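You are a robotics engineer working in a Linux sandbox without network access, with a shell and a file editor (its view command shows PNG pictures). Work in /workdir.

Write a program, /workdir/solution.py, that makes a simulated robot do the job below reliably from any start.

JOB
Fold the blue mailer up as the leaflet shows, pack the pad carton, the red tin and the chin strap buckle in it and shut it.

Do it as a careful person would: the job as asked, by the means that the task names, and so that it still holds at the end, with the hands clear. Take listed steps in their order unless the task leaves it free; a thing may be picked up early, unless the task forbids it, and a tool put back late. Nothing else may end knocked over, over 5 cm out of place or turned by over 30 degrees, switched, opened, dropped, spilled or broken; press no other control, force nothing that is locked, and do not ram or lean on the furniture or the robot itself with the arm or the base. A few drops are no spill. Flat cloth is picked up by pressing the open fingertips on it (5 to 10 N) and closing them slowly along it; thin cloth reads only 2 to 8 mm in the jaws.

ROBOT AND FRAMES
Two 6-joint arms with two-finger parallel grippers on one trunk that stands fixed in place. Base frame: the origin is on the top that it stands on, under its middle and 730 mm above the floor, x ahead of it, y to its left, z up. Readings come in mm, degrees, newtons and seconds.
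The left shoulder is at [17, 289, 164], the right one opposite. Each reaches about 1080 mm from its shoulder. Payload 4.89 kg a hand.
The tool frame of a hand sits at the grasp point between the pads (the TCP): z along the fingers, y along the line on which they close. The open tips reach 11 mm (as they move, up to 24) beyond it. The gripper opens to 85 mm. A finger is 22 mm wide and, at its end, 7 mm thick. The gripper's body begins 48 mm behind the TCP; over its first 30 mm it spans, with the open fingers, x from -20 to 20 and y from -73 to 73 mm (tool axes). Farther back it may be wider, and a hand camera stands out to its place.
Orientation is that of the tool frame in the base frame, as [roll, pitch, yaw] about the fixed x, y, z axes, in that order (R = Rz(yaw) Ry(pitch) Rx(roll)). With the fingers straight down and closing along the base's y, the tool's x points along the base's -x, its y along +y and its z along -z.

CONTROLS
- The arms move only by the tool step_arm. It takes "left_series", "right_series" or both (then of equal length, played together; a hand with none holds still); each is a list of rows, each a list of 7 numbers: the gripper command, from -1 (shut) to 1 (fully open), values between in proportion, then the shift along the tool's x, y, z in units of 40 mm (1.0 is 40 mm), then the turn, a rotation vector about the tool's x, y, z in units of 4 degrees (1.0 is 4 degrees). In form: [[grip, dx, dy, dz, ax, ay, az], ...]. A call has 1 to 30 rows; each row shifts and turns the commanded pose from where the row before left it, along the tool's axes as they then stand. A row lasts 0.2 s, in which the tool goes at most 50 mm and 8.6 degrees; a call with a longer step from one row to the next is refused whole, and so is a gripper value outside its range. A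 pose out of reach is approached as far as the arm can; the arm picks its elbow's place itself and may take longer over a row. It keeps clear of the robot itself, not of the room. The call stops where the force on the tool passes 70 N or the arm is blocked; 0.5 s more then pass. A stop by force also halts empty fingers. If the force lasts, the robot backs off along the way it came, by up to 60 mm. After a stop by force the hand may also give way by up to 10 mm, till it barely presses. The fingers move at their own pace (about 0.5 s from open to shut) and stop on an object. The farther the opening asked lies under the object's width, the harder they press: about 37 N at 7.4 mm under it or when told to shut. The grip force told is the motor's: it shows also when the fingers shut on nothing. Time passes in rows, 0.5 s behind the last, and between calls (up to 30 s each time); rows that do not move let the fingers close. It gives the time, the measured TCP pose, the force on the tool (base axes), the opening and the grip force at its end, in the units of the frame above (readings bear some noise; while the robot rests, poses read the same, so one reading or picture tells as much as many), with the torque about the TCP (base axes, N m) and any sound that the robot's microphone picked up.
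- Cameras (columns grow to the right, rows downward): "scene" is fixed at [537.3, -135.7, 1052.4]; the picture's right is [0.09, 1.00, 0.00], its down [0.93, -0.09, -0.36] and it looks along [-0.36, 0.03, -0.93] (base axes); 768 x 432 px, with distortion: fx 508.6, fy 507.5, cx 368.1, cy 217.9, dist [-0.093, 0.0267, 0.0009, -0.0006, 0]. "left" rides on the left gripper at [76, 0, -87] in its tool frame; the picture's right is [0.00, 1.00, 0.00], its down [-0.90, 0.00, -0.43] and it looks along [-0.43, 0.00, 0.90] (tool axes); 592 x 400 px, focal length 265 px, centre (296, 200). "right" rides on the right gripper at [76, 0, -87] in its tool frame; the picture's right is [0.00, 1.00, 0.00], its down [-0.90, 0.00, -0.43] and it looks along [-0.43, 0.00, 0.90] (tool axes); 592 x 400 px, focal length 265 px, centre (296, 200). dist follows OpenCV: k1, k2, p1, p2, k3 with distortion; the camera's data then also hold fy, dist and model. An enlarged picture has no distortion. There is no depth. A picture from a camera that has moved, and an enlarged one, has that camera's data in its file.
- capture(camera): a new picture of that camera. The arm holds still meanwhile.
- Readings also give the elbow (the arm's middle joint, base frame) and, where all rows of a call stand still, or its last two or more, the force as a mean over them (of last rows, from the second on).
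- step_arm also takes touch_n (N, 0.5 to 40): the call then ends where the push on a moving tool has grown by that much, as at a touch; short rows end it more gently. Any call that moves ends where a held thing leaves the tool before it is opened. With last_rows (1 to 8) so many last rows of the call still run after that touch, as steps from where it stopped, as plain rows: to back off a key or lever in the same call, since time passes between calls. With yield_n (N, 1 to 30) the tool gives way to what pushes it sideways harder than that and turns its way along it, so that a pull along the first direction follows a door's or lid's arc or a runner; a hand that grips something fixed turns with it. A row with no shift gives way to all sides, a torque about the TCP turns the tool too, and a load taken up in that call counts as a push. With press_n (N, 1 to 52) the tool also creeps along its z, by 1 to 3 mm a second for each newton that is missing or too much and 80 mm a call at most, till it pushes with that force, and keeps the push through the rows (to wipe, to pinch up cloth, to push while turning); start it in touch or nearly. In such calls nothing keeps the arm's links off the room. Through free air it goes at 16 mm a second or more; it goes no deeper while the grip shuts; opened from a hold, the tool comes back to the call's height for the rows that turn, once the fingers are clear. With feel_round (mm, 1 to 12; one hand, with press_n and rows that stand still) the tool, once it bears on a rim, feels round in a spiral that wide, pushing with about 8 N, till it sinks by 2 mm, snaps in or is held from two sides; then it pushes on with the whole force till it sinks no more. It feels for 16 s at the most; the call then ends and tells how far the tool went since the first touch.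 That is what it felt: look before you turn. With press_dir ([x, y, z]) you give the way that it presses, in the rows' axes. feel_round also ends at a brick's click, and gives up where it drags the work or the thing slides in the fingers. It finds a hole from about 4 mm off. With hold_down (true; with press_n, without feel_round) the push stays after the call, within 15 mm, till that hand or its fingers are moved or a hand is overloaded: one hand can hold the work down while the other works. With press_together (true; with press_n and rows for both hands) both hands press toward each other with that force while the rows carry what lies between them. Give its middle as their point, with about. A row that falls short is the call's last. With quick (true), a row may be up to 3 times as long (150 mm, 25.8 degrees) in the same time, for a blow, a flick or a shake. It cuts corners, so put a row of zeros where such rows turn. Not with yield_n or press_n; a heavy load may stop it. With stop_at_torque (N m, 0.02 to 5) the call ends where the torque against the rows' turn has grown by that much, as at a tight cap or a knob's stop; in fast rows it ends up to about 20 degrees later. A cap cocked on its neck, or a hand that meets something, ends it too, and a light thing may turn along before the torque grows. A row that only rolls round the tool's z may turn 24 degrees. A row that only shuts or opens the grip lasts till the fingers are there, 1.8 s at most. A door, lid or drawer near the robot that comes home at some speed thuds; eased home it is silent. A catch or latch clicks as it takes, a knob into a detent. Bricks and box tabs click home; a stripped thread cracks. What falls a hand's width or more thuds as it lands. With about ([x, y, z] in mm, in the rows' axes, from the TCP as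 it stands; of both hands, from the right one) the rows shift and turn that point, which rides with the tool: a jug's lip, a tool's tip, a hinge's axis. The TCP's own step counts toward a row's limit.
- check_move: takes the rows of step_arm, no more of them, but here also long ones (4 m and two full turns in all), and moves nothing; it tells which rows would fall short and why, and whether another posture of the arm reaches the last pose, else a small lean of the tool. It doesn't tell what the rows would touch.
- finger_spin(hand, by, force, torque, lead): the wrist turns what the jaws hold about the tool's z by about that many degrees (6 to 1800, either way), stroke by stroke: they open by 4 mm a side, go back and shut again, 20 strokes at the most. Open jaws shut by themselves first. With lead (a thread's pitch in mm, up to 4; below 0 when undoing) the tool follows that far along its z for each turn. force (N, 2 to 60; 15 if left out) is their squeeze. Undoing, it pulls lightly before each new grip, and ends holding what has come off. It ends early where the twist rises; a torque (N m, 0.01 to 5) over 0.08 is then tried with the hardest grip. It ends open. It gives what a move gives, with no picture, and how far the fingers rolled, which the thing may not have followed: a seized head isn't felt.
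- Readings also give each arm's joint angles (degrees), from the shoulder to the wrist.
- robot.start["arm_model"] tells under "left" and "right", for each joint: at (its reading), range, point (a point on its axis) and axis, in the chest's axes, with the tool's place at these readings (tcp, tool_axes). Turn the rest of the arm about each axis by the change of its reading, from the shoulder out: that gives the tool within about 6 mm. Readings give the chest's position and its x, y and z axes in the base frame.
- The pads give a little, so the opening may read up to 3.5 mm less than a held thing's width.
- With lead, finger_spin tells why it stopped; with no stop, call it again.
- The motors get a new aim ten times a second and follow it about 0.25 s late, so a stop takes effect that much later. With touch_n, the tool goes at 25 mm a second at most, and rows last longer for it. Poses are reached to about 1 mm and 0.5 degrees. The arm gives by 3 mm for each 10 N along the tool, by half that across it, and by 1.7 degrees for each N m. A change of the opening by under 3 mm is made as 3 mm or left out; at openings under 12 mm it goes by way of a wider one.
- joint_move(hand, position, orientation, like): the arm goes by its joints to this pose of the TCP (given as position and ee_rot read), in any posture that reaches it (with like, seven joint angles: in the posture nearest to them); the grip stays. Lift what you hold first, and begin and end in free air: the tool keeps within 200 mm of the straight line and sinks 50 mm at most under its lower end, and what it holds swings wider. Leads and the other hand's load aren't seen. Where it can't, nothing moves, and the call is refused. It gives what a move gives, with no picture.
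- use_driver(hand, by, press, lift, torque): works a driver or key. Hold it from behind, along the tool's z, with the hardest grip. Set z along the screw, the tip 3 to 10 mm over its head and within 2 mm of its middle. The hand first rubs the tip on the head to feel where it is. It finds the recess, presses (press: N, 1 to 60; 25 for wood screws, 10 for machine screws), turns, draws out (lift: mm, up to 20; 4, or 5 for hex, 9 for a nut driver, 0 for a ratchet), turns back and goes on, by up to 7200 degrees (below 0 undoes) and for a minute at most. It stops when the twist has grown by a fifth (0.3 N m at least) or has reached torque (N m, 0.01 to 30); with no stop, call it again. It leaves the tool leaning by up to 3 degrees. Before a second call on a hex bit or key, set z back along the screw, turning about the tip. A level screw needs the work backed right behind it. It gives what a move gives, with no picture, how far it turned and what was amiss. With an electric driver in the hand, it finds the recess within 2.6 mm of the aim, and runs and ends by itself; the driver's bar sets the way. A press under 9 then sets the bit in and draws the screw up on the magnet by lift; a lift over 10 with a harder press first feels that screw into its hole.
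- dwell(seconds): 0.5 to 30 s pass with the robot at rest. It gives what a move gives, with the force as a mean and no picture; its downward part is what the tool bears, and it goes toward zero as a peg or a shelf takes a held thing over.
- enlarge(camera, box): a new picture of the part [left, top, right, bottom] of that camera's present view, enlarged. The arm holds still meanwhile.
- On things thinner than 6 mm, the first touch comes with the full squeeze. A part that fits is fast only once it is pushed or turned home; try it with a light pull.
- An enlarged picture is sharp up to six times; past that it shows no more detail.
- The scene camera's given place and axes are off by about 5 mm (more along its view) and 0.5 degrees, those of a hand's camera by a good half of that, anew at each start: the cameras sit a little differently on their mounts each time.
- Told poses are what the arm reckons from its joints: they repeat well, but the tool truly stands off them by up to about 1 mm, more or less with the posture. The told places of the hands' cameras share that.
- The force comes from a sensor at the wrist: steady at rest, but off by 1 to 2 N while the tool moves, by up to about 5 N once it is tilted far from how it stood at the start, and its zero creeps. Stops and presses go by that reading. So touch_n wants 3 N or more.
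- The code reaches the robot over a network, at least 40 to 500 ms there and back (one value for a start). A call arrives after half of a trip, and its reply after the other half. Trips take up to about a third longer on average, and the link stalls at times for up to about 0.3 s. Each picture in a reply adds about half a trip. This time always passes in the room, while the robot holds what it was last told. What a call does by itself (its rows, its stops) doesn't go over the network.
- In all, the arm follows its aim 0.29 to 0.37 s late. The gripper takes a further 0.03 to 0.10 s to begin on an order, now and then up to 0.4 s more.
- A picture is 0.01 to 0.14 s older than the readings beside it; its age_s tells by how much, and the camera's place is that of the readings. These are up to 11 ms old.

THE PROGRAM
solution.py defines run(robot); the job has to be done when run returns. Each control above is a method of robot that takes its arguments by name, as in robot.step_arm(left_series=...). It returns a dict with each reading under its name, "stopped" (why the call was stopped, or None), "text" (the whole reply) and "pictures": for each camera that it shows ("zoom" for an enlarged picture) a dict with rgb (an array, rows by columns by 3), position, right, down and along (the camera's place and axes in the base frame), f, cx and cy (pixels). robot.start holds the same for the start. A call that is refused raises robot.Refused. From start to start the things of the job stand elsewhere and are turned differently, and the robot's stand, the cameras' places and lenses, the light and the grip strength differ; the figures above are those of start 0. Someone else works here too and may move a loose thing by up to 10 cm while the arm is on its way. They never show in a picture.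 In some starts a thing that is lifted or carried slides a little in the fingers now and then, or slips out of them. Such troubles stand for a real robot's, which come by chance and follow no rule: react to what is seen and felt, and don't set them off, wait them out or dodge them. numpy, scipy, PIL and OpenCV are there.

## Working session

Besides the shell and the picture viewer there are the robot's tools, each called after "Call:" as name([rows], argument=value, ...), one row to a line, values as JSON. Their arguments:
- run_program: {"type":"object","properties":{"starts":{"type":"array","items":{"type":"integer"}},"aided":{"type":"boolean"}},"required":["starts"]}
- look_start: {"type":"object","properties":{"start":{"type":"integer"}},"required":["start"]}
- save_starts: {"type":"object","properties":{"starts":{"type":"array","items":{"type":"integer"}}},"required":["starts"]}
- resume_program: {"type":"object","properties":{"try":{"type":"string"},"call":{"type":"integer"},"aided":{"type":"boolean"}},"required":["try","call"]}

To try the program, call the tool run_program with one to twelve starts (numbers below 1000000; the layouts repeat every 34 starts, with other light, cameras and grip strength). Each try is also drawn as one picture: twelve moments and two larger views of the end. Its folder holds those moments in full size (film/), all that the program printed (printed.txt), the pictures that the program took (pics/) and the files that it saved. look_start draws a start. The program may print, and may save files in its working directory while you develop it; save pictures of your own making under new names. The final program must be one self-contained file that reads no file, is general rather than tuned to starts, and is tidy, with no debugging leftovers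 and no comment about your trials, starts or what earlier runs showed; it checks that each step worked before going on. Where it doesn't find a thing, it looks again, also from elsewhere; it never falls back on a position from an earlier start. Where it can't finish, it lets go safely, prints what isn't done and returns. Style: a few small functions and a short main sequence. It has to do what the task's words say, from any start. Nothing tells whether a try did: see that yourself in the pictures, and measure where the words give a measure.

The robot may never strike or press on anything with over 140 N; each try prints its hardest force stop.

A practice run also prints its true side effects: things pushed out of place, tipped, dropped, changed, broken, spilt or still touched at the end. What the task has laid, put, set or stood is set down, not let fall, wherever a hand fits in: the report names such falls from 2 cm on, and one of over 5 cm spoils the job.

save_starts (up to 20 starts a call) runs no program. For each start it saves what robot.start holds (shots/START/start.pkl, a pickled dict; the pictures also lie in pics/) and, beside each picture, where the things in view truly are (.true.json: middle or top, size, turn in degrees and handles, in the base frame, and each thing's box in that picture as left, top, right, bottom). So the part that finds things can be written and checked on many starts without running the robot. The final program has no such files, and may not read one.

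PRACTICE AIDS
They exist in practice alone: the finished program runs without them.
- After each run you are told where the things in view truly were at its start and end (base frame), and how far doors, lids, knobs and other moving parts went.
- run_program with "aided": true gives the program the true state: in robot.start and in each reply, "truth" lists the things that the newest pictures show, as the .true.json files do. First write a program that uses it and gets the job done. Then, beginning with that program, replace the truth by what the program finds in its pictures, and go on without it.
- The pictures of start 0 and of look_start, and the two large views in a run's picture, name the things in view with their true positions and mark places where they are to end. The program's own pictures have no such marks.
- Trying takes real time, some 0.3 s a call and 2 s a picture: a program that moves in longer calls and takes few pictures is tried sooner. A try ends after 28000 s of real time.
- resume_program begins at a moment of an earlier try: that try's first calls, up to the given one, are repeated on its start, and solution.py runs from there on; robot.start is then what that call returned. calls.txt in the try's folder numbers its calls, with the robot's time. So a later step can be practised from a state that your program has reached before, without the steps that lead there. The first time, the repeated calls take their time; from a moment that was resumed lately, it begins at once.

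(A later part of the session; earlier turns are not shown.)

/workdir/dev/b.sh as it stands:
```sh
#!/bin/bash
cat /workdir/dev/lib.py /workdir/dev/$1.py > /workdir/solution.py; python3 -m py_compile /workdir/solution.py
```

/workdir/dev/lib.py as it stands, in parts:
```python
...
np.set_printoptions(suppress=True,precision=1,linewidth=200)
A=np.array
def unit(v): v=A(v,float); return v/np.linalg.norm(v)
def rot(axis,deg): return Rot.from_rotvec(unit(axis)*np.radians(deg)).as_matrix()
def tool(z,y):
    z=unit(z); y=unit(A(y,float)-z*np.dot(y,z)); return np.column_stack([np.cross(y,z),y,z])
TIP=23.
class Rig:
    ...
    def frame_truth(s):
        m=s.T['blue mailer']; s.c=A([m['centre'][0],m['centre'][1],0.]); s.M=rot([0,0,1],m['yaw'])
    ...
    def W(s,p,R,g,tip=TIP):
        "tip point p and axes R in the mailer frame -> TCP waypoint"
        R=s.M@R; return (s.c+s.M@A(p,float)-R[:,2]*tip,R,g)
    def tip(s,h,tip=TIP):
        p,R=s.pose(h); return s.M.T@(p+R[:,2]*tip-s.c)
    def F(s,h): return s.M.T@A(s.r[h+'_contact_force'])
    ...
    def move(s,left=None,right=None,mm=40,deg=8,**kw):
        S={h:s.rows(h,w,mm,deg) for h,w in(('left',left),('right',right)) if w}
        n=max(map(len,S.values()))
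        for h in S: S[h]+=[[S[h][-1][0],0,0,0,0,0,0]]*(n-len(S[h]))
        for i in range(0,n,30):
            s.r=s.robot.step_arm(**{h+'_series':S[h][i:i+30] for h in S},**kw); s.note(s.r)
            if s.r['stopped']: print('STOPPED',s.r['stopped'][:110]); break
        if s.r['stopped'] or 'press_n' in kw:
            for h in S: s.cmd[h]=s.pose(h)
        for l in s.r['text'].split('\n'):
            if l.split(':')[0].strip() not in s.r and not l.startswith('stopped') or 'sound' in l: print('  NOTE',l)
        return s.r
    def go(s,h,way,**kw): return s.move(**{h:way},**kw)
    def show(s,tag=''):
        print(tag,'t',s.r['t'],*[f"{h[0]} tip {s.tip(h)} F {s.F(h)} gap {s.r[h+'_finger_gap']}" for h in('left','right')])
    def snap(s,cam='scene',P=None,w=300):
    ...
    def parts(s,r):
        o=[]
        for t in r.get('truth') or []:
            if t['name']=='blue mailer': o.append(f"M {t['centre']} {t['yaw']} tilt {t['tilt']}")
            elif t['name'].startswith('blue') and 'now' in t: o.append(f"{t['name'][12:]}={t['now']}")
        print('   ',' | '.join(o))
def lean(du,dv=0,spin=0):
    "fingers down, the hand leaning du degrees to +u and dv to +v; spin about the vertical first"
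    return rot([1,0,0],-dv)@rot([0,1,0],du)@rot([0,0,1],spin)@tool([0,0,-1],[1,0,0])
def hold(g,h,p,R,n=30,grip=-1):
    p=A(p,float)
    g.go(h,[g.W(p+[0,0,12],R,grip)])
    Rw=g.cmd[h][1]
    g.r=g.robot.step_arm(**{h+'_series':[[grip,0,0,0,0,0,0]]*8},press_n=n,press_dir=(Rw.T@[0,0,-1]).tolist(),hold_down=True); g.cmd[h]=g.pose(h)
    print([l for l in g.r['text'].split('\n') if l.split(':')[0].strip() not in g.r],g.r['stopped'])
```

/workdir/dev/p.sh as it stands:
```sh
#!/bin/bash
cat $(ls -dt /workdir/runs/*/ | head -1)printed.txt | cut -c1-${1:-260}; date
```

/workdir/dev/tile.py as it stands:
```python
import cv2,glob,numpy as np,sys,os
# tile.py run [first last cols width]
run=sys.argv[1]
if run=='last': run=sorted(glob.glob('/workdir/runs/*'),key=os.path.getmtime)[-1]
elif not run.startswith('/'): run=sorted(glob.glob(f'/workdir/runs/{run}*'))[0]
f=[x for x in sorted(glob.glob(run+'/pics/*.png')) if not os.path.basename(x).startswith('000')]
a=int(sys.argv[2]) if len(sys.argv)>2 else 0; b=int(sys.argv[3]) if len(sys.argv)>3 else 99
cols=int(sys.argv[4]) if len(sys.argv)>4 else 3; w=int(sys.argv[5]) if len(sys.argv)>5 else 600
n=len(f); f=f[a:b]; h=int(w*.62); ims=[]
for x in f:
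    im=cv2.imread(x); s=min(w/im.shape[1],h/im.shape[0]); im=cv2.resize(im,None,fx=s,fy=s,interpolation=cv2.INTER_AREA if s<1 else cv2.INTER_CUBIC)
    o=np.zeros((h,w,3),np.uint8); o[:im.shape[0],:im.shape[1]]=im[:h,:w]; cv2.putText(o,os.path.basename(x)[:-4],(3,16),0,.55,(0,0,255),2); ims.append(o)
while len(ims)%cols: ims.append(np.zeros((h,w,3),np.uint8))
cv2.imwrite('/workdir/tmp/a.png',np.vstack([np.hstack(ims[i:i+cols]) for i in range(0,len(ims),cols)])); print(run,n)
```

Call:
run_program(starts=[28], aided=true)

```text
start 28: the program ran to its end; ended at 32 s after 16 calls; force stops 0; side effects: spares box is still touched; picture: runs/007_start28/film.png
truly, at the start (base frame, mm): blue mailer middle [302.0, 55.0, 2.0], turned 84.0 degrees; pad carton middle [176.0, -262.0, 9.0], turned 109.0 degrees; blue mailer inside top [298.0, 56.0, 3.0], turned 84.0 degrees; red tin middle [313.0, 329.0, 9.0], turned 176.0 degrees; chin strap buckle middle [124.0, 272.0, 8.0], turned 122.0 degrees; vice jaw middle [430.0, 603.0, 240.0], slid to -0.0 (shut 0.0, open 80.0); vice screw bar middle [430.0, 528.0, 216.0], turned to -0.0 degrees (shut 0.0, open 200.0); sanding block middle [760.0, 728.0, 185.0], turned -6.0 degrees; masking tape middle [665.0, 888.0, 183.0], turned -90.0 degrees; left finishing bench drawer middle [721.0, 796.0, 48.0], slid to 0.0 (shut 0.0, open 415.0); blue mailer left front ear middle [375.0, -69.0, 2.0], turned to -0.0 degrees (shut 90.0, open 0.0); blue mailer front wall middle [389.0, 46.0, 2.0], turned to -0.0 degrees (shut 90.0, open 0.0); blue mailer right front ear middle [401.0, 160.0, 2.0], turned to -0.0 degrees (shut 90.0, open 0.0); blue mailer left outer wall middle [288.0, -69.0, 2.0], turned to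 -0.0 degrees (shut 90.0, open 0.0); blue mailer left wall top middle [284.0, -104.0, 2.0], turned to 0.0 degrees (shut 90.0, open 0.0); paint brush middle [920.0, 808.0, 177.0], turned -82.0 degrees
truly, at the end (base frame, mm): blue mailer middle [302.0, 55.0, 2.0], turned 84.0 degrees; pad carton middle [176.0, -262.0, 9.0], turned 109.0 degrees; blue mailer inside top [298.0, 56.0, 3.0], turned 84.0 degrees; red tin middle [313.0, 329.0, 9.0], turned 176.0 degrees; blue mailer right outer wall middle [316.0, 179.0, 2.0], turned to 0.0 degrees (shut 90.0, open 0.0); blue mailer back wall middle [214.0, 65.0, 2.0], turned to 0.0 degrees (shut 90.0, open 0.0); blue mailer front wall middle [388.0, 45.0, 9.0], turned to 13.2 degrees (shut 90.0, open 0.0); blue mailer right back ear middle [229.0, 179.0, 2.0], turned to 0.0 degrees (shut 90.0, open 0.0); blue mailer left front ear middle [374.0, -69.0, 8.0], turned to 0.0 degrees (shut 90.0, open 0.0); blue mailer right front ear middle [400.0, 160.0, 8.0], turned to 0.0 degrees (shut 90.0, open 0.0); blue mailer right wall top middle [320.0, 214.0, 2.0], turned to -0.0 degrees (shut 90.0, open 0.0); blue mailer right inner wall middle [324.0, 248.0, 2.0], turned to -0.0 degrees (shut 90.0, open 0.0); blue mailer left outer wall middle [288.0, -69.0, 2.0], turned to 0.0 degrees (shut 90.0, open 0.0); blue mailer left back ear middle [203.0, -49.0, 2.0], turned to 0.0 degrees (shut 90.0, open 0.0); blue mailer lid middle [129.0, 75.0, 2.0], turned to -0.0 degrees (shut 90.0, open 0.0); blue mailer right lid wing middle [140.0, 179.0, 2.0], turned to 0.0 degrees (shut 90.0, open 0.0)
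truly, parts that move: vice jaw slides from 0 (shut) to 80 (open) mm: -0 at the start, -0 to -0 on the way, -0 at the end; vice screw bar turns from 0 (shut) to 200 (open) degrees: -0 at the start, -0 to -0 on the way, -0 at the end; left finishing bench drawer slides from 0 (shut) to 415 (open) mm: 0 at the start, 0 to 0 on the way, 0 at the end; blue mailer left front ear turns from 90 (shut) to 0 (open) degrees: -0 at the start, -0 to -0 on the way, 0 at the end; blue mailer front wall turns from 90 (shut) to 0 (open) degrees: -0 at the start, -0 to 36.7 on the way, 13.2 at the end; blue mailer right front ear turns from 90 (shut) to 0 (open) degrees: -0 at the start, -0 to -0 on the way, 0 at the end; blue mailer left outer wall turns from 90 (shut) to 0 (open) degrees: -0 at the start, -0 to -0 on the way, 0 at the end; blue mailer left wall top turns from 90 (shut) to 0 (open) degrees: 0 at the start, 0 to 0 on the way, -0 at the end
all=-0.0 | left wall top=-0.0 | left back ear=0.0
arc 10 t 13.8 l tip [30.2 -0.3  5.3] F [ 4.6  7.3 35.8] gap 0.0 r tip [ -44.7 -129.3    7.4] F [-1.9 -5.9 -2.2] gap 0.0
    M [302.0, 55.0, 2.0] 84.0 tilt 0 | front wall=9.4 | left front ear=0.0 | right outer wall=0.0 | back wall=0.0 | right back ear=0.0 | right front ear=0.0 | right wall top=-0.0 | left outer wall=0.0 | right inner wall=-0.0 | left wall top=-0.0 | left back ear=0.0
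arc 20 t 15.5 l tip [30.2 -0.3  5.3] F [ 4.5  7.3 35.6] gap 0.0 r tip [ -44.7 -127.1   17.4] F [-1.7 -6.4 -2.8] gap 0.0
    M [302.0, 55.0, 2.0] 84.0 tilt 0 | front wall=18.6 | left front ear=0.0 | right outer wall=0.0 | back wall=0.0 | right back ear=0.0 | right front ear=0.0 | right wall top=-0.0 | left outer wall=0.0 | right inner wall=-0.0 | left wall top=-0.0 | left back ear=0.0
arc 30 t 17.3 l tip [30.1 -0.3  5.3] F [ 4.3  7.2 35.7] gap 0.0 r tip [ -45.1 -123.1   27.7] F [ 0.8 -5.8 -2.2] gap 0.0
    M [302.0, 55.0, 2.0] 84.0 tilt 0 | front wall=27.8 | left front ear=0.0 | right outer wall=0.0 | back wall=0.0 | right front ear=0.0 | right back ear=0.0 | right wall top=-0.0 | left outer wall=0.0 | right inner wall=-0.0 | left wall top=-0.0 | left back ear=0.0
arc 40 t 19.0 l tip [30.1 -0.3  5.3] F [ 4.3  7.2 35.6] gap 0.0 r tip [ -45.  -118.3   36.9] F [ 1.2 -5.2 -1.6] gap 0.0
    M [302.0, 55.0, 2.0] 84.0 tilt 0 | front wall=36.7 | left front ear=0.0 | right outer wall=0.0 | back wall=0.0 | right front ear=0.0 | right back ear=0.0 | right wall top=-0.0 | left outer wall=0.0 | right inner wall=-0.0 | left wall top=-0.0 | left back ear=0.0
    M [302.0, 55.0, 2.0] 84.0 tilt 0 | front wall=36.7 | left front ear=0.0 | right outer wall=0.0 | back wall=0.0 | right front ear=0.0 | right back ear=0.0 | right wall top=-0.0 | left outer wall=0.0 | right inner wall=-0.0 | left wall top=-0.0 | left back ear=0.0
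released t 20.0 l tip [30.1 -0.3  5.3] F [ 4.1  4.9 32. ] gap 0.0 r tip [ -44.8 -146.1   36.9] F [-0.2  0.4 -0.5] gap 0.0
    M [302.0, 55.0, 2.0] 84.0 tilt 0 | right outer wall=0.0 | front wall=13.2 | back wall=0.0 | left front ear=0.0 | right back ear=0.0 | right front ear=0.0 | right wall top=-0.0 | right inner wall=-0.0 | left outer wall=0.0 | left back ear=0.0 | lid=-0.0
    M [302.0, 55.0, 2.0] 84.0 tilt 0 | right outer wall=0.0 | front wall=13.2 | back wall=0.0 | left front ear=0.0 | right back ear=0.0 | right front ear=0.0 | right wall top=-0.0 | right inner wall=-0.0 | left outer wall=0.0 | left back ear=0.0 | lid=-0.0
```

```bash
cd /workdir; dev/p.sh 150; python3 dev/tile.py last
```

```text
over t 3.9 l tip [30.5  0.3 99.5] F [ 2.1  0.5 -0.4] gap 0.0 r tip [ -44.9 -139.8   99.9] F [-0.1 -0.  -0.1] gap 0.0
near t 5.2 l tip [30.1 -0.  14.7] F [1.9 0.5 0.4] gap 0.0 r tip [ -45.  -135.6   -3. ] F [0.  0.  0.1] gap 0.0
[] None
hold t 8.4 l tip [30.2 -0.2  5.3] F [ 4.8  7.5 35.6] gap 0.0 r tip [ -45.  -135.5   -2.6] F [ 0.   0.  -0.1] gap 0.0
STOPPED stopped in row 9 (right hand): the force on the tool changed by as much as was asked; the commanded pose now l
edge t 10.8 l tip [30.2 -0.3  5.3] F [ 4.7  7.3 35.7] gap 0.0 r tip [ -44.9 -130.    -2.6] F [ 0.2 -0.7 -0.5] gap 0.0
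pressed t 12.1 l tip [30.2 -0.3  5.3] F [ 4.7  7.4 35.7] gap 0.0 r tip [ -45.1 -130.    -2.7] F [-0.  -8.4 -0.4] gap 0.0
    M [302.0, 55.0, 2.0] 84.0 tilt 0 | front wall=0.3 | left front ear=0.0 | right outer wall=0.0 | back wall=0.0 | right back ear=0.0 | right front e
arc 10 t 13.8 l tip [30.2 -0.3  5.3] F [ 4.6  7.3 35.8] gap 0.0 r tip [ -44.7 -129.3    7.4] F [-1.9 -5.9 -2.2] gap 0.0
    M [302.0, 55.0, 2.0] 84.0 tilt 0 | front wall=9.4 | left front ear=0.0 | right outer wall=0.0 | back wall=0.0 | right back ear=0.0 | right front e
arc 20 t 15.5 l tip [30.2 -0.3  5.3] F [ 4.5  7.3 35.6] gap 0.0 r tip [ -44.7 -127.1   17.4] F [-1.7 -6.4 -2.8] gap 0.0
    M [302.0, 55.0, 2.0] 84.0 tilt 0 | front wall=18.6 | left front ear=0.0 | right outer wall=0.0 | back wall=0.0 | right back ear=0.0 | right front 
arc 30 t 17.3 l tip [30.1 -0.3  5.3] F [ 4.3  7.2 35.7] gap 0.0 r tip [ -45.1 -123.1   27.7] F [ 0.8 -5.8 -2.2] gap 0.0
    M [302.0, 55.0, 2.0] 84.0 tilt 0 | front wall=27.8 | left front ear=0.0 | right outer wall=0.0 | back wall=0.0 | right front ear=0.0 | right back 
arc 40 t 19.0 l tip [30.1 -0.3  5.3] F [ 4.3  7.2 35.6] gap 0.0 r tip [ -45.  -118.3   36.9] F [ 1.2 -5.2 -1.6] gap 0.0
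    M [302.0, 55.0, 2.0] 84.0 tilt 0 | front wall=36.7 | left front ear=0.0 | right outer wall=0.0 | back wall=0.0 | right front ear=0.0 | right back 
    M [302.0, 55.0, 2.0] 84.0 tilt 0 | front wall=36.7 | left front ear=0.0 | right outer wall=0.0 | back wall=0.0 | right front ear=0.0 | right back 
released t 20.0 l tip [30.1 -0.3  5.3] F [ 4.1  4.9 32. ] gap 0.0 r tip [ -44.8 -146.1   36.9] F [-0.2  0.4 -0.5] gap 0.0
    M [302.0, 55.0, 2.0] 84.0 tilt 0 | right outer wall=0.0 | front wall=13.2 | back wall=0.0 | left front ear=0.0 | right back ear=0.0 | right front 
    M [302.0, 55.0, 2.0] 84.0 tilt 0 | right outer wall=0.0 | front wall=13.2 | back wall=0.0 | left front ear=0.0 | right back ear=0.0 | right front 
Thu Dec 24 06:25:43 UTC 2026
/workdir/runs/007_start28 3
```

```bash
cd /workdir; python3 - <<'E'
s=open('dev/lib.py').read()
s=s.replace("""o.append(f"{t['name'][12:]}={t['now']}")""","""o.append(f"{short(t['name'])}={t['now']}") if abs(t['now'])>.25 else 0""")
s=s.replace("' | '.join(o)","' '.join(o[:1]+sorted(o[1:]))")
s+='''
def short(n):
    n=n[12:]
    for a,b in(('left ','l'),('right ','r'),('front ear','FE'),('back ear','BE'),('outer wall','O'),('wall top','T'),('inner wall','I'),('lid wing','W'),('front wall','F'),('back wall','B')): n=n.replace(a,b)
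    return n
'''
open('dev/lib.py','w').write(s)
E
cat > dev/e3.py <<'E'
def run(robot):
    g=Rig(robot); g.frame_truth()
    L=lean(20,10); Rr=lean(-10,0)
    g.move(left=[g.W([30,20,100],L,-1)],right=[g.W([-45,-140,100],Rr,-1)]); g.show('over')
    g.move(left=[g.W([30,20,15],L,-1)],right=[g.W([-45,-136,-3],Rr,-1)]); g.show('near')
    hold(g,'left',[30,20,3],L,40); g.show('hold')
    t=A([-45,-130,-3.]); L0=62.5
    def arc(a): 
        a=np.radians(a); return t+[0,L0*(1-np.cos(a)),L0*np.sin(a)]
    R=g.cmd['right'][1]; pd=(R.T@g.M@[0,1,0]).tolist()
    g.go('right',[g.W(t+[0,-1,0],Rr,-1)]*6,press_n=8,press_dir=pd); g.show('pressed'); g.parts(g.r)
    p=g.cmd['right'][0]
    g.go('right',[(p+g.M@(arc(a)-arc(0)),R,-1) for a in np.arange(3,66.1,3)],press_n=8,press_dir=pd); g.show('arc'); g.snap()
    g.go('right',[g.W([-45,-135,55],Rr,-1)]); g.show('released'); g.snap()
    Rr=lean(-10,-25)
    for a in (80,90,105,115,125,135):
        r=48; ar=np.radians(a)
        c=A([-45,-56.5-r*np.cos(ar)-1.5*np.sin(ar),1.5+r*np.sin(ar)-1.5*np.cos(ar)])
        c=c-Rr[:,0]*11
        g.go('right',[g.W([-45,-125,40],Rr,-1)])
        g.go('right',[g.W([-45,-80,44],Rr,-1),g.W(c,Rr,-1),g.W(c,Rr,-1),g.W(c,Rr,-1)],mm=8); g.show(f'at {a}'); g.parts(g.r)
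        g.go('right',[g.W([-45,-80,44],Rr,-1),g.W([-45,-125,40],Rr,-1)],mm=15); g.show('rel'); g.parts(g.r)
    g.snap()
    Rr=lean(-10,0)
    g.go('right',[g.W([-45,-125,90],Rr,-1),g.W([-45,-10,90],Rr,-1),g.W([-45,-10,40],Rr,-1)])
    for v in (-30,-43,-55,-70,-85):
        g.go('right',[g.W([-45,v,40],Rr,-1)]*3,mm=8); g.show(f'back {v}'); g.parts(g.r)
        g.go('right',[g.W([-45,-10,40],Rr,-1)],mm=15); g.parts(g.r)
    g.snap()
    g.move(left=[g.W([30,20,150],L,-1)],right=[g.W([-45,-10,150],Rr,-1)])
    g.snap()
E
dev/b.sh e3
```

```text
(no output)
```

Call:
run_program(starts=[28], aided=true)

```text
start 28: the program ran to its end; ended at 77 s after 42 calls; force stops 0; side effects: none; picture: runs/008_start28/film.png
truly, at the start (base frame, mm): blue mailer middle [302.0, 55.0, 2.0], turned 84.0 degrees; pad carton middle [176.0, -262.0, 9.0], turned 109.0 degrees; blue mailer inside top [298.0, 56.0, 3.0], turned 84.0 degrees; red tin middle [313.0, 329.0, 9.0], turned 176.0 degrees; chin strap buckle middle [124.0, 272.0, 8.0], turned 122.0 degrees; vice jaw middle [430.0, 603.0, 240.0], slid to -0.0 (shut 0.0, open 80.0); vice screw bar middle [430.0, 528.0, 216.0], turned to -0.0 degrees (shut 0.0, open 200.0); sanding block middle [760.0, 728.0, 185.0], turned -6.0 degrees; masking tape middle [665.0, 888.0, 183.0], turned -90.0 degrees; left finishing bench drawer middle [721.0, 796.0, 48.0], slid to 0.0 (shut 0.0, open 415.0); blue mailer left front ear middle [375.0, -69.0, 2.0], turned to -0.0 degrees (shut 90.0, open 0.0); blue mailer front wall middle [389.0, 46.0, 2.0], turned to -0.0 degrees (shut 90.0, open 0.0); blue mailer right front ear middle [401.0, 160.0, 2.0], turned to -0.0 degrees (shut 90.0, open 0.0); blue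 mailer left outer wall middle [288.0, -69.0, 2.0], turned to -0.0 degrees (shut 90.0, open 0.0); blue mailer left wall top middle [284.0, -104.0, 2.0], turned to 0.0 degrees (shut 90.0, open 0.0); paint brush middle [920.0, 808.0, 177.0], turned -82.0 degrees
truly, at the end (base frame, mm): blue mailer middle [302.0, 55.0, 2.0], turned 84.0 degrees; blue mailer inside top [298.0, 56.0, 3.0], turned 84.0 degrees; red tin middle [313.0, 329.0, 9.0], turned 176.0 degrees; blue mailer back wall middle [214.0, 65.0, 2.0], turned to 0.0 degrees (shut 90.0, open 0.0); blue mailer right outer wall middle [316.0, 179.0, 2.0], turned to 0.1 degrees (shut 90.0, open 0.0); blue mailer right back ear middle [229.0, 179.0, 2.0], turned to 0.1 degrees (shut 90.0, open 0.0); blue mailer left outer wall middle [288.0, -69.0, 2.0], turned to 0.0 degrees (shut 90.0, open 0.0); blue mailer front wall middle [389.0, 45.0, 6.0], turned to 9.1 degrees (shut 90.0, open 0.0); blue mailer left front ear middle [375.0, -69.0, 6.0], turned to -0.0 degrees (shut 90.0, open 0.0); blue mailer right wall top middle [320.0, 214.0, 2.0], turned to -0.0 degrees (shut 90.0, open 0.0); blue mailer right front ear middle [401.0, 160.0, 6.0], turned to 0.0 degrees (shut 90.0, open 0.0); blue mailer left wall top middle [284.0, -104.0, 2.0], turned to -0.0 degrees (shut 90.0, open 0.0); blue mailer left back ear middle [203.0, -49.0, 2.0], turned to 0.0 degrees (shut 90.0, open 0.0); blue mailer lid middle [129.0, 75.0, 2.0], turned to -0.0 degrees (shut 90.0, open 0.0); blue mailer right inner wall middle [324.0, 248.0, 2.0], turned to -0.0 degrees (shut 90.0, open 0.0); blue mailer left inner wall middle [280.0, -138.0, 2.0], turned to -0.0 degrees (shut 90.0, open 0.0)
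truly, parts that move: vice jaw slides from 0 (shut) to 80 (open) mm: -0 at the start, -0 to -0 on the way, -0 at the end; vice screw bar turns from 0 (shut) to 200 (open) degrees: -0 at the start, -0 to -0 on the way, -0 at the end; left finishing bench drawer slides from 0 (shut) to 415 (open) mm: 0 at the start, 0 to 0 on the way, 0 at the end; blue mailer left front ear turns from 90 (shut) to 0 (open) degrees: -0 at the start, -0 to -0 on the way, -0 at the end; blue mailer front wall turns from 90 (shut) to 0 (open) degrees: -0 at the start, -0 to 9.1 on the way, 9.1 at the end; blue mailer right front ear turns from 90 (shut) to 0 (open) degrees: -0 at the start, -0 to -0 on the way, 0 at the end; blue mailer left outer wall turns from 90 (shut) to 0 (open) degrees: -0 at the start, -0 to -0 on the way, 0 at the end; blue mailer left wall top turns from 90 (shut) to 0 (open) degrees: 0 at the start, 0 to 0 on the way, -0 at the end
0.3  0.2 -0.7] gap 0.0
    M [302.0, 55.0, 2.0] 84.0 tilt 0 F=9.1
at 105 t 32.0 l tip [29.1 19.5  5.2] F [ 4.6  5.5 39.2] gap 0.0 r tip [-44.5 -55.3  45.3] F [-0.8 -1.4 -0.5] gap 0.0
    M [302.0, 55.0, 2.0] 84.0 tilt 0 F=9.1
rel t 33.9 l tip [29.1 19.5  5.2] F [ 4.6  5.6 39.7] gap 0.0 r tip [ -44.7 -124.9   41.1] F [-0.8 -0.4 -1.1] gap 0.0
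    M [302.0, 55.0, 2.0] 84.0 tilt 0 F=9.1
at 115 t 38.1 l tip [29.2 19.4  5.2] F [ 4.6  5.3 39.4] gap 0.0 r tip [-45.2 -47.8  42.7] F [-0.7 -0.8 -0.5] gap 0.0
    M [302.0, 55.0, 2.0] 84.0 tilt 0 F=9.1
rel t 40.2 l tip [29.2 19.4  5.2] F [ 4.5  5.4 39. ] gap 0.0 r tip [ -44.4 -124.6   41.6] F [-0.8  0.3 -1. ] gap 0.0
    M [302.0, 55.0, 2.0] 84.0 tilt 0 F=9.1
at 125 t 44.7 l tip [29.1 19.4  5.2] F [ 4.5  5.  39.1] gap 0.0 r tip [-44.2 -39.9  39. ] F [-0.4  0.1 -0.7] gap 0.0
    M [302.0, 55.0, 2.0] 84.0 tilt 0 F=9.1
rel t 46.8 l tip [29.1 19.3  5.2] F [ 4.4  5.1 39.3] gap 0.0 r tip [ -44.2 -125.2   42.1] F [-0.5  0.4 -0.6] gap 0.0
    M [302.0, 55.0, 2.0] 84.0 tilt 0 F=9.1
at 135 t 51.2 l tip [29.1 19.3  5.2] F [ 4.5  5.1 39.3] gap 0.0 r tip [-44.5 -32.8  34.8] F [-0.1 -0.1 -0.4] gap 0.0
    M [302.0, 55.0, 2.0] 84.0 tilt 0 F=9.1
rel t 53.5 l tip [29.1 19.3  5.2] F [ 4.4  5.  38.9] gap 0.0 r tip [ -44.3 -124.4   42.4] F [-0.6  0.1 -0.9] gap 0.0
    M [302.0, 55.0, 2.0] 84.0 tilt 0 F=9.1
    M [302.0, 55.0, 2.0] 84.0 tilt 0 F=9.1
back -30 t 57.9 l tip [29.2 19.4  5.4] F [ 4.3  4.9 39. ] gap 0.0 r tip [-43.7 -30.1  42. ] F [-0.3  1.4 -0.3] gap 0.0
    M [302.0, 55.0, 2.0] 84.0 tilt 0 F=9.1
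    M [302.0, 55.0, 2.0] 84.0 tilt 0 F=9.1
back -43 t 61.2 l tip [29.1 19.4  5.4] F [ 4.   4.7 39.2] gap 0.0 r tip [-43.7 -42.9  42.9] F [-0.5  0.6 -0.4] gap 0.0
    M [302.0, 55.0, 2.0] 84.0 tilt 0 F=9.1
    M [302.0, 55.0, 2.0] 84.0 tilt 0 F=9.1
back -55 t 64.8 l tip [29.1 19.4  5.4] F [ 4.1  4.7 39. ] gap 0.0 r tip [-44.  -54.8  42.8] F [-0.4  1.1 -0.1] gap 0.0
    M [302.0, 55.0, 2.0] 84.0 tilt 0 F=9.1
    M [302.0, 55.0, 2.0] 84.0 tilt 0 F=9.1
back -70 t 68.8 l tip [29.1 19.4  5.4] F [ 4.4  4.6 38.9] gap 0.0 r tip [-44.6 -69.7  41.9] F [-0.5  0.6  0. ] gap 0.0
    M [302.0, 55.0, 2.0] 84.0 tilt 0 F=9.1
    M [302.0, 55.0, 2.0] 84.0 tilt 0 F=9.1
back -85 t 73.5 l tip [29.1 19.3  5.4] F [ 4.3  4.5 38.9] gap 0.0 r tip [-44.5 -84.4  42.2] F [ 0.   0.5 -0.1] gap 0.0
    M [302.0, 55.0, 2.0] 84.0 tilt 0 F=9.1
    M [302.0, 55.0, 2.0] 84.0 tilt 0 F=9.1
    M [302.0, 55.0, 2.0] 84.0 tilt 0 F=9.1
    M [302.0, 55.0, 2.0] 84.0 tilt 0 F=9.1
```

```bash
cd /workdir; dev/p.sh 150; python3 dev/tile.py last
```

```text
over t 3.9 l tip [ 29.9  20.6 100.1] F [ 1.9  0.6 -0.3] gap 0.0 r tip [ -44.7 -139.6  100. ] F [-0.1 -0.  -0.1] gap 0.0
near t 5.2 l tip [29.5 20.1 15.1] F [ 1.6 -0.2  0.1] gap 0.0 r tip [ -44.8 -135.7   -2.9] F [0.2 0.  0.1] gap 0.0
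[] None
hold t 8.4 l tip [29.3 19.9  5.2] F [ 5.7  6.5 39.7] gap 0.0 r tip [ -44.9 -135.9   -2.8] F [ 0.1  0.2 -0.1] gap 0.0
pressed t 10.3 l tip [29.3 19.9  5.2] F [ 5.6  6.6 39.7] gap 0.0 r tip [ -45.1 -129.9   -2.3] F [ 0.2 -6.6 -0.4] gap 0.0
    M [302.0, 55.0, 2.0] 84.0 tilt 0 F=0.4
arc t 15.5 l tip [29.3 19.7  5.2] F [ 5.2  6.3 39.5] gap 0.0 r tip [-44.5 -82.3  54.2] F [ 0.1 -0.1 -0.4] gap 0.0
    M [302.0, 55.0, 2.0] 84.0 tilt 0 F=9.1
released t 16.7 l tip [29.3 19.7  5.2] F [ 4.9  6.3 39.1] gap 0.0 r tip [ -46.2 -134.7   54.8] F [-0.4 -0.1  0.1] gap 0.0
    M [302.0, 55.0, 2.0] 84.0 tilt 0 F=9.1
at 80 t 20.9 l tip [29.3 19.7  5.2] F [ 5.1  5.7 39.4] gap 0.0 r tip [-45.2 -76.1  45. ] F [-0.5 -0.9 -1. ] gap 0.0
    M [302.0, 55.0, 2.0] 84.0 tilt 0 F=9.1
rel t 22.6 l tip [29.3 19.6  5.2] F [ 5.2  5.9 39.8] gap 0.0 r tip [ -45.1 -124.7   40.9] F [-0.5 -0.2 -0.5] gap 0.0
    M [302.0, 55.0, 2.0] 84.0 tilt 0 F=9.1
at 90 t 26.2 l tip [29.3 19.6  5.2] F [ 5.   5.7 39.4] gap 0.0 r tip [-44.9 -67.6  45.8] F [-0.4 -0.7 -0.3] gap 0.0
    M [302.0, 55.0, 2.0] 84.0 tilt 0 F=9.1
rel t 27.9 l tip [29.2 19.6  5.2] F [ 4.6  5.8 39.5] gap 0.0 r tip [ -45.  -125.1   40.6] F [-0.3  0.2 -0.7] gap 0.0
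    M [302.0, 55.0, 2.0] 84.0 tilt 0 F=9.1
at 105 t 32.0 l tip [29.1 19.5  5.2] F [ 4.6  5.5 39.2] gap 0.0 r tip [-44.5 -55.3  45.3] F [-0.8 -1.4 -0.5] gap 0.0
    M [302.0, 55.0, 2.0] 84.0 tilt 0 F=9.1
rel t 33.9 l tip [29.1 19.5  5.2] F [ 4.6  5.6 39.7] gap 0.0 r tip [ -44.7 -124.9   41.1] F [-0.8 -0.4 -1.1] gap 0.0
    M [302.0, 55.0, 2.0] 84.0 tilt 0 F=9.1
at 115 t 38.1 l tip [29.2 19.4  5.2] F [ 4.6  5.3 39.4] gap 0.0 r tip [-45.2 -47.8  42.7] F [-0.7 -0.8 -0.5] gap 0.0
    M [302.0, 55.0, 2.0] 84.0 tilt 0 F=9.1
rel t 40.2 l tip [29.2 19.4  5.2] F [ 4.5  5.4 39. ] gap 0.0 r tip [ -44.4 -124.6   41.6] F [-0.8  0.3 -1. ] gap 0.0
    M [302.0, 55.0, 2.0] 84.0 tilt 0 F=9.1
at 125 t 44.7 l tip [29.1 19.4  5.2] F [ 4.5  5.  39.1] gap 0.0 r tip [-44.2 -39.9  39. ] F [-0.4  0.1 -0.7] gap 0.0
    M [302.0, 55.0, 2.0] 84.0 tilt 0 F=9.1
rel t 46.8 l tip [29.1 19.3  5.2] F [ 4.4  5.1 39.3] gap 0.0 r tip [ -44.2 -125.2   42.1] F [-0.5  0.4 -0.6] gap 0.0
    M [302.0, 55.0, 2.0] 84.0 tilt 0 F=9.1
at 135 t 51.2 l tip [29.1 19.3  5.2] F [ 4.5  5.1 39.3] gap 0.0 r tip [-44.5 -32.8  34.8] F [-0.1 -0.1 -0.4] gap 0.0
    M [302.0, 55.0, 2.0] 84.0 tilt 0 F=9.1
rel t 53.5 l tip [29.1 19.3  5.2] F [ 4.4  5.  38.9] gap 0.0 r tip [ -44.3 -124.4   42.4] F [-0.6  0.1 -0.9] gap 0.0
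    M [302.0, 55.0, 2.0] 84.0 tilt 0 F=9.1
    M [302.0, 55.0, 2.0] 84.0 tilt 0 F=9.1
back -30 t 57.9 l tip [29.2 19.4  5.4] F [ 4.3  4.9 39. ] gap 0.0 r tip [-43.7 -30.1  42. ] F [-0.3  1.4 -0.3] gap 0.0
    M [302.0, 55.0, 2.0] 84.0 tilt 0 F=9.1
    M [302.0, 55.0, 2.0] 84.0 tilt 0 F=9.1
back -43 t 61.2 l tip [29.1 19.4  5.4] F [ 4.   4.7 39.2] gap 0.0 r tip [-43.7 -42.9  42.9] F [-0.5  0.6 -0.4] gap 0.0
    M [302.0, 55.0, 2.0] 84.0 tilt 0 F=9.1
    M [302.0, 55.0, 2.0] 84.0 tilt 0 F=9.1
back -55 t 64.8 l tip [29.1 19.4  5.4] F [ 4.1  4.7 39. ] gap 0.0 r tip [-44.  -54.8  42.8] F [-0.4  1.1 -0.1] gap 0.0
    M [302.0, 55.0, 2.0] 84.0 tilt 0 F=9.1
    M [302.0, 55.0, 2.0] 84.0 tilt 0 F=9.1
back -70 t 68.8 l tip [29.1 19.4  5.4] F [ 4.4  4.6 38.9] gap 0.0 r tip [-44.6 -69.7  41.9] F [-0.5  0.6  0. ] gap 0.0
    M [302.0, 55.0, 2.0] 84.0 tilt 0 F=9.1
    M [302.0, 55.0, 2.0] 84.0 tilt 0 F=9.1
back -85 t 73.5 l tip [29.1 19.3  5.4] F [ 4.3  4.5 38.9] gap 0.0 r tip [-44.5 -84.4  42.2] F [ 0.   0.5 -0.1] gap 0.0
    M [302.0, 55.0, 2.0] 84.0 tilt 0 F=9.1
    M [302.0, 55.0, 2.0] 84.0 tilt 0 F=9.1
    M [302.0, 55.0, 2.0] 84.0 tilt 0 F=9.1
    M [302.0, 55.0, 2.0] 84.0 tilt 0 F=9.1
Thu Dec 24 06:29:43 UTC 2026
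/workdir/runs/008_start28 5
```

```bash
cd /workdir; python3 - <<'E'
s=open('dev/lib.py').read()
s=s.replace("A=np.array\n","""A=np.array
_print=print
def print(*a):
    with open('log.txt','a') as f: _print(*a,file=f)
""")
s=s.replace("""print(tag,'t',s.r['t'],*[f"{h[0]} tip {s.tip(h)} F {s.F(h)} gap {s.r[h+'_finger_gap']}" for h in('left','right')])""","""print(tag,s.r['t'],*[f"{h[0]} {fm(s.tip(h))} F{fm(s.F(h))}" for h in('left','right') if h[0] in hs])""").replace("def show(s,tag=''):","def show(s,tag='',hs='lr'):")
s+='''
def fm(v): return '['+' '.join(f'{x:.1f}' for x in v)+']'
'''
s=s.replace("""    print([l for l in g.r['text'].split('\\n') if l.split(':')[0].strip() not in g.r],g.r['stopped'])\n""","")
s=s.replace("print('STOPPED',s.r['stopped'][:110])","print('STOP',s.r['stopped'][:90]) if 'as was asked' not in s.r['stopped'] else 0")
open('dev/lib.py','w').write(s)
E
cat > dev/p.sh <<'E'
#!/bin/bash
d=$(ls -dt /workdir/runs/*/ | head -1); cat $(find $d -name log.txt) | cut -c1-${1:-200}; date
E
cat > dev/e3.py <<'E'
def run(robot):
    g=Rig(robot); g.frame_truth()
    L=lean(20,10); Rr=lean(-10,0)
    g.move(left=[g.W([30,20,100],L,-1)],right=[g.W([-45,-140,100],Rr,-1)])
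    g.move(left=[g.W([30,20,15],L,-1)],right=[g.W([-45,-136,-12],Rr,-1)])
    hold(g,'left',[30,20,3],L,40)
    t=A([-45,-130,-12.]); L0=62.5
    def arc(a): 
        a=np.radians(a); return t+[0,L0*(1-np.cos(a)),L0*np.sin(a)]
    R=g.cmd['right'][1]; pd=(R.T@g.M@[0,1,0]).tolist()
    g.go('right',[g.W(t+[0,0,0],Rr,-1)]*5,press_n=12,press_dir=pd); g.show('pressed','r')
    p=g.cmd['right'][0]
    g.go('right',[(p+g.M@(arc(a)-arc(0)),R,-1) for a in np.arange(5,60.1,5)],press_n=12,press_dir=pd); g.show('arc','r'); g.snap()
    Rr=lean(-10,-25)
    for a in (90,115,135):
        r=48; ar=np.radians(a)
        c=A([-45,-56.5-r*np.cos(ar)-1.5*np.sin(ar),1.5+r*np.sin(ar)-1.5*np.cos(ar)])
        c=c-Rr[:,0]*11
        if a==90: g.go('right',[g.W([-45,-125,25],Rr,-1)]); g.parts(g.r)
        g.go('right',[g.W([-45,-90,35],Rr,-1),g.W(c,Rr,-1),g.W(c,Rr,-1),g.W(c,Rr,-1)],mm=10); g.show(f'at {a}','r'); g.parts(g.r)
        g.go('right',[g.W([-45,-100,40],Rr,-1)],mm=15); g.parts(g.r)
    g.snap()
    Rr=lean(-10,0)
    g.go('right',[g.W([-45,-100,90],Rr,-1),g.W([-45,-10,90],Rr,-1),g.W([-45,-10,40],Rr,-1)])
    for v in (-45,-70):
        g.go('right',[g.W([-45,v,40],Rr,-1)]*3,mm=10); g.show(f'back {v}','r'); g.parts(g.r)
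        g.go('right',[g.W([-45,-10,40],Rr,-1)],mm=20); g.parts(g.r)
    # friction of the finger on the held card
    Rr=lean(-20,0)
    hold(g,'right',[-60,0,3],Rr,10); g.show('press','r')
    for k in range(2):
        p,R=g.cmd['right']; g.go('right',[(p+g.M@[0,12,0],R,-1)],mm=2,press_n=10,press_dir=(R.T@[0,0,-1]).tolist()); g.show('rub','r'); g.parts(g.r)
    g.go('right',[g.W([-90,0,150],Rr,-1),g.W([-200,-100,200],Rr,-1)])
    g.go('left',[g.W([30,20,30],L,-1)]); L=lean(0); g.go('left',[g.W([0,20,30],L,1)]);g.show('free','l')
    hold(g,'left',[0,20,-8],L,10,1); g.show('press','l')
    for k in range(2):
        p,R=g.cmd['left']; g.go('left',[(p+g.M@[0,20,0],R,1)],mm=4,press_n=10,press_dir=(R.T@[0,0,-1]).tolist()); g.show('drag','l'); g.parts(g.r)
    p,R=g.cmd['left']; g.go('left',[(p,rot([0,0,1],10)@R,1)],deg=2,press_n=10,press_dir=(R.T@[0,0,-1]).tolist()); g.show('turn','l'); g.parts(g.r)
    g.go('left',[(p+[0,0,150],R,-1)])
    # pole
    R=g.cmd['left'][1]; R=rot([0,0,1],180)@tool([0,0,-1],[0,1,0]); R=tool([-1,0,-1],[0,1,0])
    g.go('left',[(A([110,0,200.]),R,-1)]); 
    rows=g.rows('left',[(A([-10,0,200.]),R,-1)],10,8); print(robot.check_move(left_series=rows)['text'][-600:])
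    r=robot.step_arm(left_series=rows,touch_n=4); g.r=r; print(r['stopped'],r['left_position'],r['left_contact_force']); g.snap()
E
dev/b.sh e3
```

```text
(no output)
```

Call:
run_program(starts=[28], aided=true)

```text
start 28: the program ran to its end; ended at 64 s after 37 calls; force stops 0; side effects: none; picture: runs/009_start28/film.png
truly, at the start (base frame, mm): blue mailer middle [302.0, 55.0, 2.0], turned 84.0 degrees; pad carton middle [176.0, -262.0, 9.0], turned 109.0 degrees; blue mailer inside top [298.0, 56.0, 3.0], turned 84.0 degrees; red tin middle [313.0, 329.0, 9.0], turned 176.0 degrees; chin strap buckle middle [124.0, 272.0, 8.0], turned 122.0 degrees; vice jaw middle [430.0, 603.0, 240.0], slid to -0.0 (shut 0.0, open 80.0); vice screw bar middle [430.0, 528.0, 216.0], turned to -0.0 degrees (shut 0.0, open 200.0); sanding block middle [760.0, 728.0, 185.0], turned -6.0 degrees; masking tape middle [665.0, 888.0, 183.0], turned -90.0 degrees; left finishing bench drawer middle [721.0, 796.0, 48.0], slid to 0.0 (shut 0.0, open 415.0); blue mailer left front ear middle [375.0, -69.0, 2.0], turned to -0.0 degrees (shut 90.0, open 0.0); blue mailer front wall middle [389.0, 46.0, 2.0], turned to -0.0 degrees (shut 90.0, open 0.0); blue mailer right front ear middle [401.0, 160.0, 2.0], turned to -0.0 degrees (shut 90.0, open 0.0); blue mailer left outer wall middle [288.0, -69.0, 2.0], turned to -0.0 degrees (shut 90.0, open 0.0); blue mailer left wall top middle [284.0, -104.0, 2.0], turned to 0.0 degrees (shut 90.0, open 0.0); paint brush middle [920.0, 808.0, 177.0], turned -82.0 degrees
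truly, at the end (base frame, mm): blue mailer middle [267.0, 60.0, 2.0], turned 83.0 degrees; pad carton middle [176.0, -262.0, 9.0], turned 109.0 degrees; blue mailer inside top [263.0, 60.0, 3.0], turned 83.0 degrees; red tin middle [313.0, 329.0, 9.0], turned 176.0 degrees; blue mailer lid middle [93.0, 81.0, 2.0], turned to 0.0 degrees (shut 90.0, open 0.0); mailer leaflet middle [-176.0, 36.0, 133.0], turned 84.0 degrees; blue mailer left front ear middle [337.0, -64.0, 12.0], turned to -0.0 degrees (shut 90.0, open 0.0); blue mailer left back ear middle [167.0, -44.0, 2.0], turned to 0.0 degrees (shut 90.0, open 0.0); blue mailer left inner wall middle [243.0, -133.0, 2.0], turned to -0.0 degrees (shut 90.0, open 0.0); blue mailer left wall top middle [248.0, -99.0, 2.0], turned to -0.0 degrees (shut 90.0, open 0.0); blue mailer back wall middle [179.0, 70.0, 2.0], turned to 0.0 degrees (shut 90.0, open 0.0); blue mailer left outer wall middle [252.0, -64.0, 2.0], turned to 0.2 degrees (shut 90.0, open 0.0); blue mailer right lid wing middle [106.0, 185.0, 2.0], turned to 0.2 degrees (shut 90.0, open 0.0); blue mailer front wall middle [352.0, 50.0, 12.0], turned to 20.5 degrees (shut 90.0, open 0.0); blue mailer right back ear middle [194.0, 184.0, 2.0], turned to 0.1 degrees (shut 90.0, open 0.0); blue mailer right outer wall middle [282.0, 184.0, 2.0], turned to 0.0 degrees (shut 90.0, open 0.0)
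truly, parts that move: vice jaw slides from 0 (shut) to 80 (open) mm: -0 at the start, -0 to -0 on the way, -0 at the end; vice screw bar turns from 0 (shut) to 200 (open) degrees: -0 at the start, -0 to -0 on the way, -0 at the end; left finishing bench drawer slides from 0 (shut) to 415 (open) mm: 0 at the start, 0 to 0 on the way, 0 at the end; blue mailer left front ear turns from 90 (shut) to 0 (open) degrees: -0 at the start, -0 to -0 on the way, -0 at the end; blue mailer front wall turns from 90 (shut) to 0 (open) degrees: -0 at the start, -0 to 54.2 on the way, 20.5 at the end; blue mailer right front ear turns from 90 (shut) to 0 (open) degrees: -0 at the start, -0 to -0 on the way, 0 at the end; blue mailer left outer wall turns from 90 (shut) to 0 (open) degrees: -0 at the start, -0 to 0.2 on the way, 0.2 at the end; blue mailer left wall top turns from 90 (shut) to 0 (open) degrees: 0 at the start, 0 to 0 on the way, -0 at the end
```

```bash
cd /workdir; dev/p.sh 400; python3 dev/tile.py last 0 9 3 500
```

```text
pressed 10.1 r [-45.6 -129.1 -10.5] F[-3.5 -11.8 -0.1]
arc 13.2 r [-45.1 -104.0 42.1] F[-0.2 -3.7 -1.9]
    M [301.0, 55.0, 2.0] 83.0 tilt 0 F=54.2
    M [301.0, 55.0, 2.0] 83.0 tilt 0 F=24.6
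at 90 17.4 r [-44.7 -67.3 45.8] F[-0.7 -0.5 -0.7]
    M [301.0, 55.0, 2.0] 83.0 tilt 0 F=20.5
    M [301.0, 55.0, 2.0] 83.0 tilt 0 F=20.5
at 115 21.2 r [-45.0 -46.5 41.5] F[-0.0 -0.7 -0.7]
    M [301.0, 55.0, 2.0] 83.0 tilt 0 F=20.5
    M [301.0, 55.0, 2.0] 83.0 tilt 0 F=20.5
at 135 25.5 r [-44.9 -32.1 31.9] F[-0.6 -0.7 -0.5]
    M [301.0, 55.0, 2.0] 83.0 tilt 0 F=20.5
    M [301.0, 55.0, 2.0] 83.0 tilt 0 F=20.5
    M [301.0, 55.0, 2.0] 83.0 tilt 0 F=20.5
back -45 31.8 r [-44.8 -43.6 40.2] F[-0.5 0.0 -0.3]
    M [301.0, 55.0, 2.0] 83.0 tilt 0 F=20.5
    M [301.0, 55.0, 2.0] 83.0 tilt 0 F=20.5
back -70 35.2 r [-45.1 -68.4 40.1] F[-0.6 0.2 -0.1]
    M [301.0, 55.0, 2.0] 83.0 tilt 0 F=20.5
    M [301.0, 55.0, 2.0] 83.0 tilt 0 F=20.5
press 39.9 r [-59.7 0.9 4.5] F[-1.7 2.2 10.5]
rub 41.9 r [-59.2 10.7 4.3] F[-0.5 -4.9 8.6]
    M [302.0, 55.0, 2.0] 83.0 tilt 0 F=20.5
rub 43.8 r [-59.2 22.0 4.3] F[-0.8 -6.5 10.6]
    M [302.0, 55.0, 2.0] 83.0 tilt 0 F=20.5
free 48.3 l [-0.3 20.7 16.2] F[1.0 -0.1 0.4]
press 51.6 l [-1.2 20.0 -9.6] F[-0.4 0.4 8.9]
drag 53.3 l [-0.6 38.2 -10.4] F[0.8 -4.8 9.3]
    M [285.0, 58.0, 2.0] 83.0 tilt 0 F=20.5
drag 55.0 l [-0.4 58.6 -10.8] F[1.2 -3.5 8.8]
    M [267.0, 59.0, 2.0] 83.0 tilt 0 F=20.5
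turn 56.7 l [-0.4 60.1 -11.3] F[1.2 -0.1 10.9]
    M [267.0, 60.0, 2.0] 83.0 tilt 0 F=20.5
STOP stopped in row 3 (left hand): the held thing left the tool; the commanded pose is now the 
left hand would fall short: row 10, 11, 12 (row 10: the arm would meet the robot's body; short by 10.0 mm and 0.0 degrees; no clear posture reaches the last pose from here)
None [22.8, 0.1, 200.3] [0.9, 0.8, 1.9]
    M [267.0, 60.0, 2.0] 83.0 tilt 0
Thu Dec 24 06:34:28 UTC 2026
/workdir/runs/009_start28 3
```

```bash
cd /workdir; head -9 runs/009_start28/calls.txt; cat > dev/e4.py <<'E'
def run(robot):
    g=Rig(robot); g.c=A([301,55,0.]); g.M=rot([0,0,1],83)
    Rr=lean(-10,-45)
    def at(a,r=45):
        ar=np.radians(a)
        return g.W(A([-45,-56.5-r*np.cos(ar)-1.5*np.sin(ar),1.5+r*np.sin(ar)-1.5*np.cos(ar)])-Rr[:,0]*(11 if a<135 else 0),Rr,-1)
    g.go('right',[g.W([-45,-150,50],lean(-10),-1),g.W([-45,-150,10],Rr,-1)]); g.parts(g.r)
    g.go('right',[g.W([-45,-110,12],Rr,-1)],mm=10); g.parts(g.r)
    last=40
    for a in (70,90,110,130,150):
        g.go('right',[at(x) for x in range(last,a+1,10)]+[at(a)]*2,mm=10); g.show(f'at {a}','r'); g.parts(g.r)
        last=max(30,a-60)
        g.go('right',[at(x) for x in range(a,last-1,-10)],mm=15); g.parts(g.r)
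    robot.dwell(seconds=20); g.snap()
    Rr=lean(-10,0)
    g.go('right',[g.W([-45,-100,90],Rr,-1),g.W([-45,-5,90],Rr,-1),g.W([-45,-5,40],Rr,-1)])
    for v in (-60,-85):
        g.go('right',[g.W([-45,v,40],Rr,-1)]*3,mm=10); g.show(f'back {v}','r'); g.parts(g.r)
        g.go('right',[g.W([-45,-10,40],Rr,-1)],mm=20); g.parts(g.r)
    g.snap()
E
dev/b.sh e4
```

```text
1 3.9 s step_arm
2 5.2 s step_arm
3 6.1 s step_arm
4 8.4 s step_arm
5 10.1 s step_arm
6 13.2 s step_arm
7 13.3 s enlarge
8 14.9 s step_arm
9 17.4 s step_arm
```

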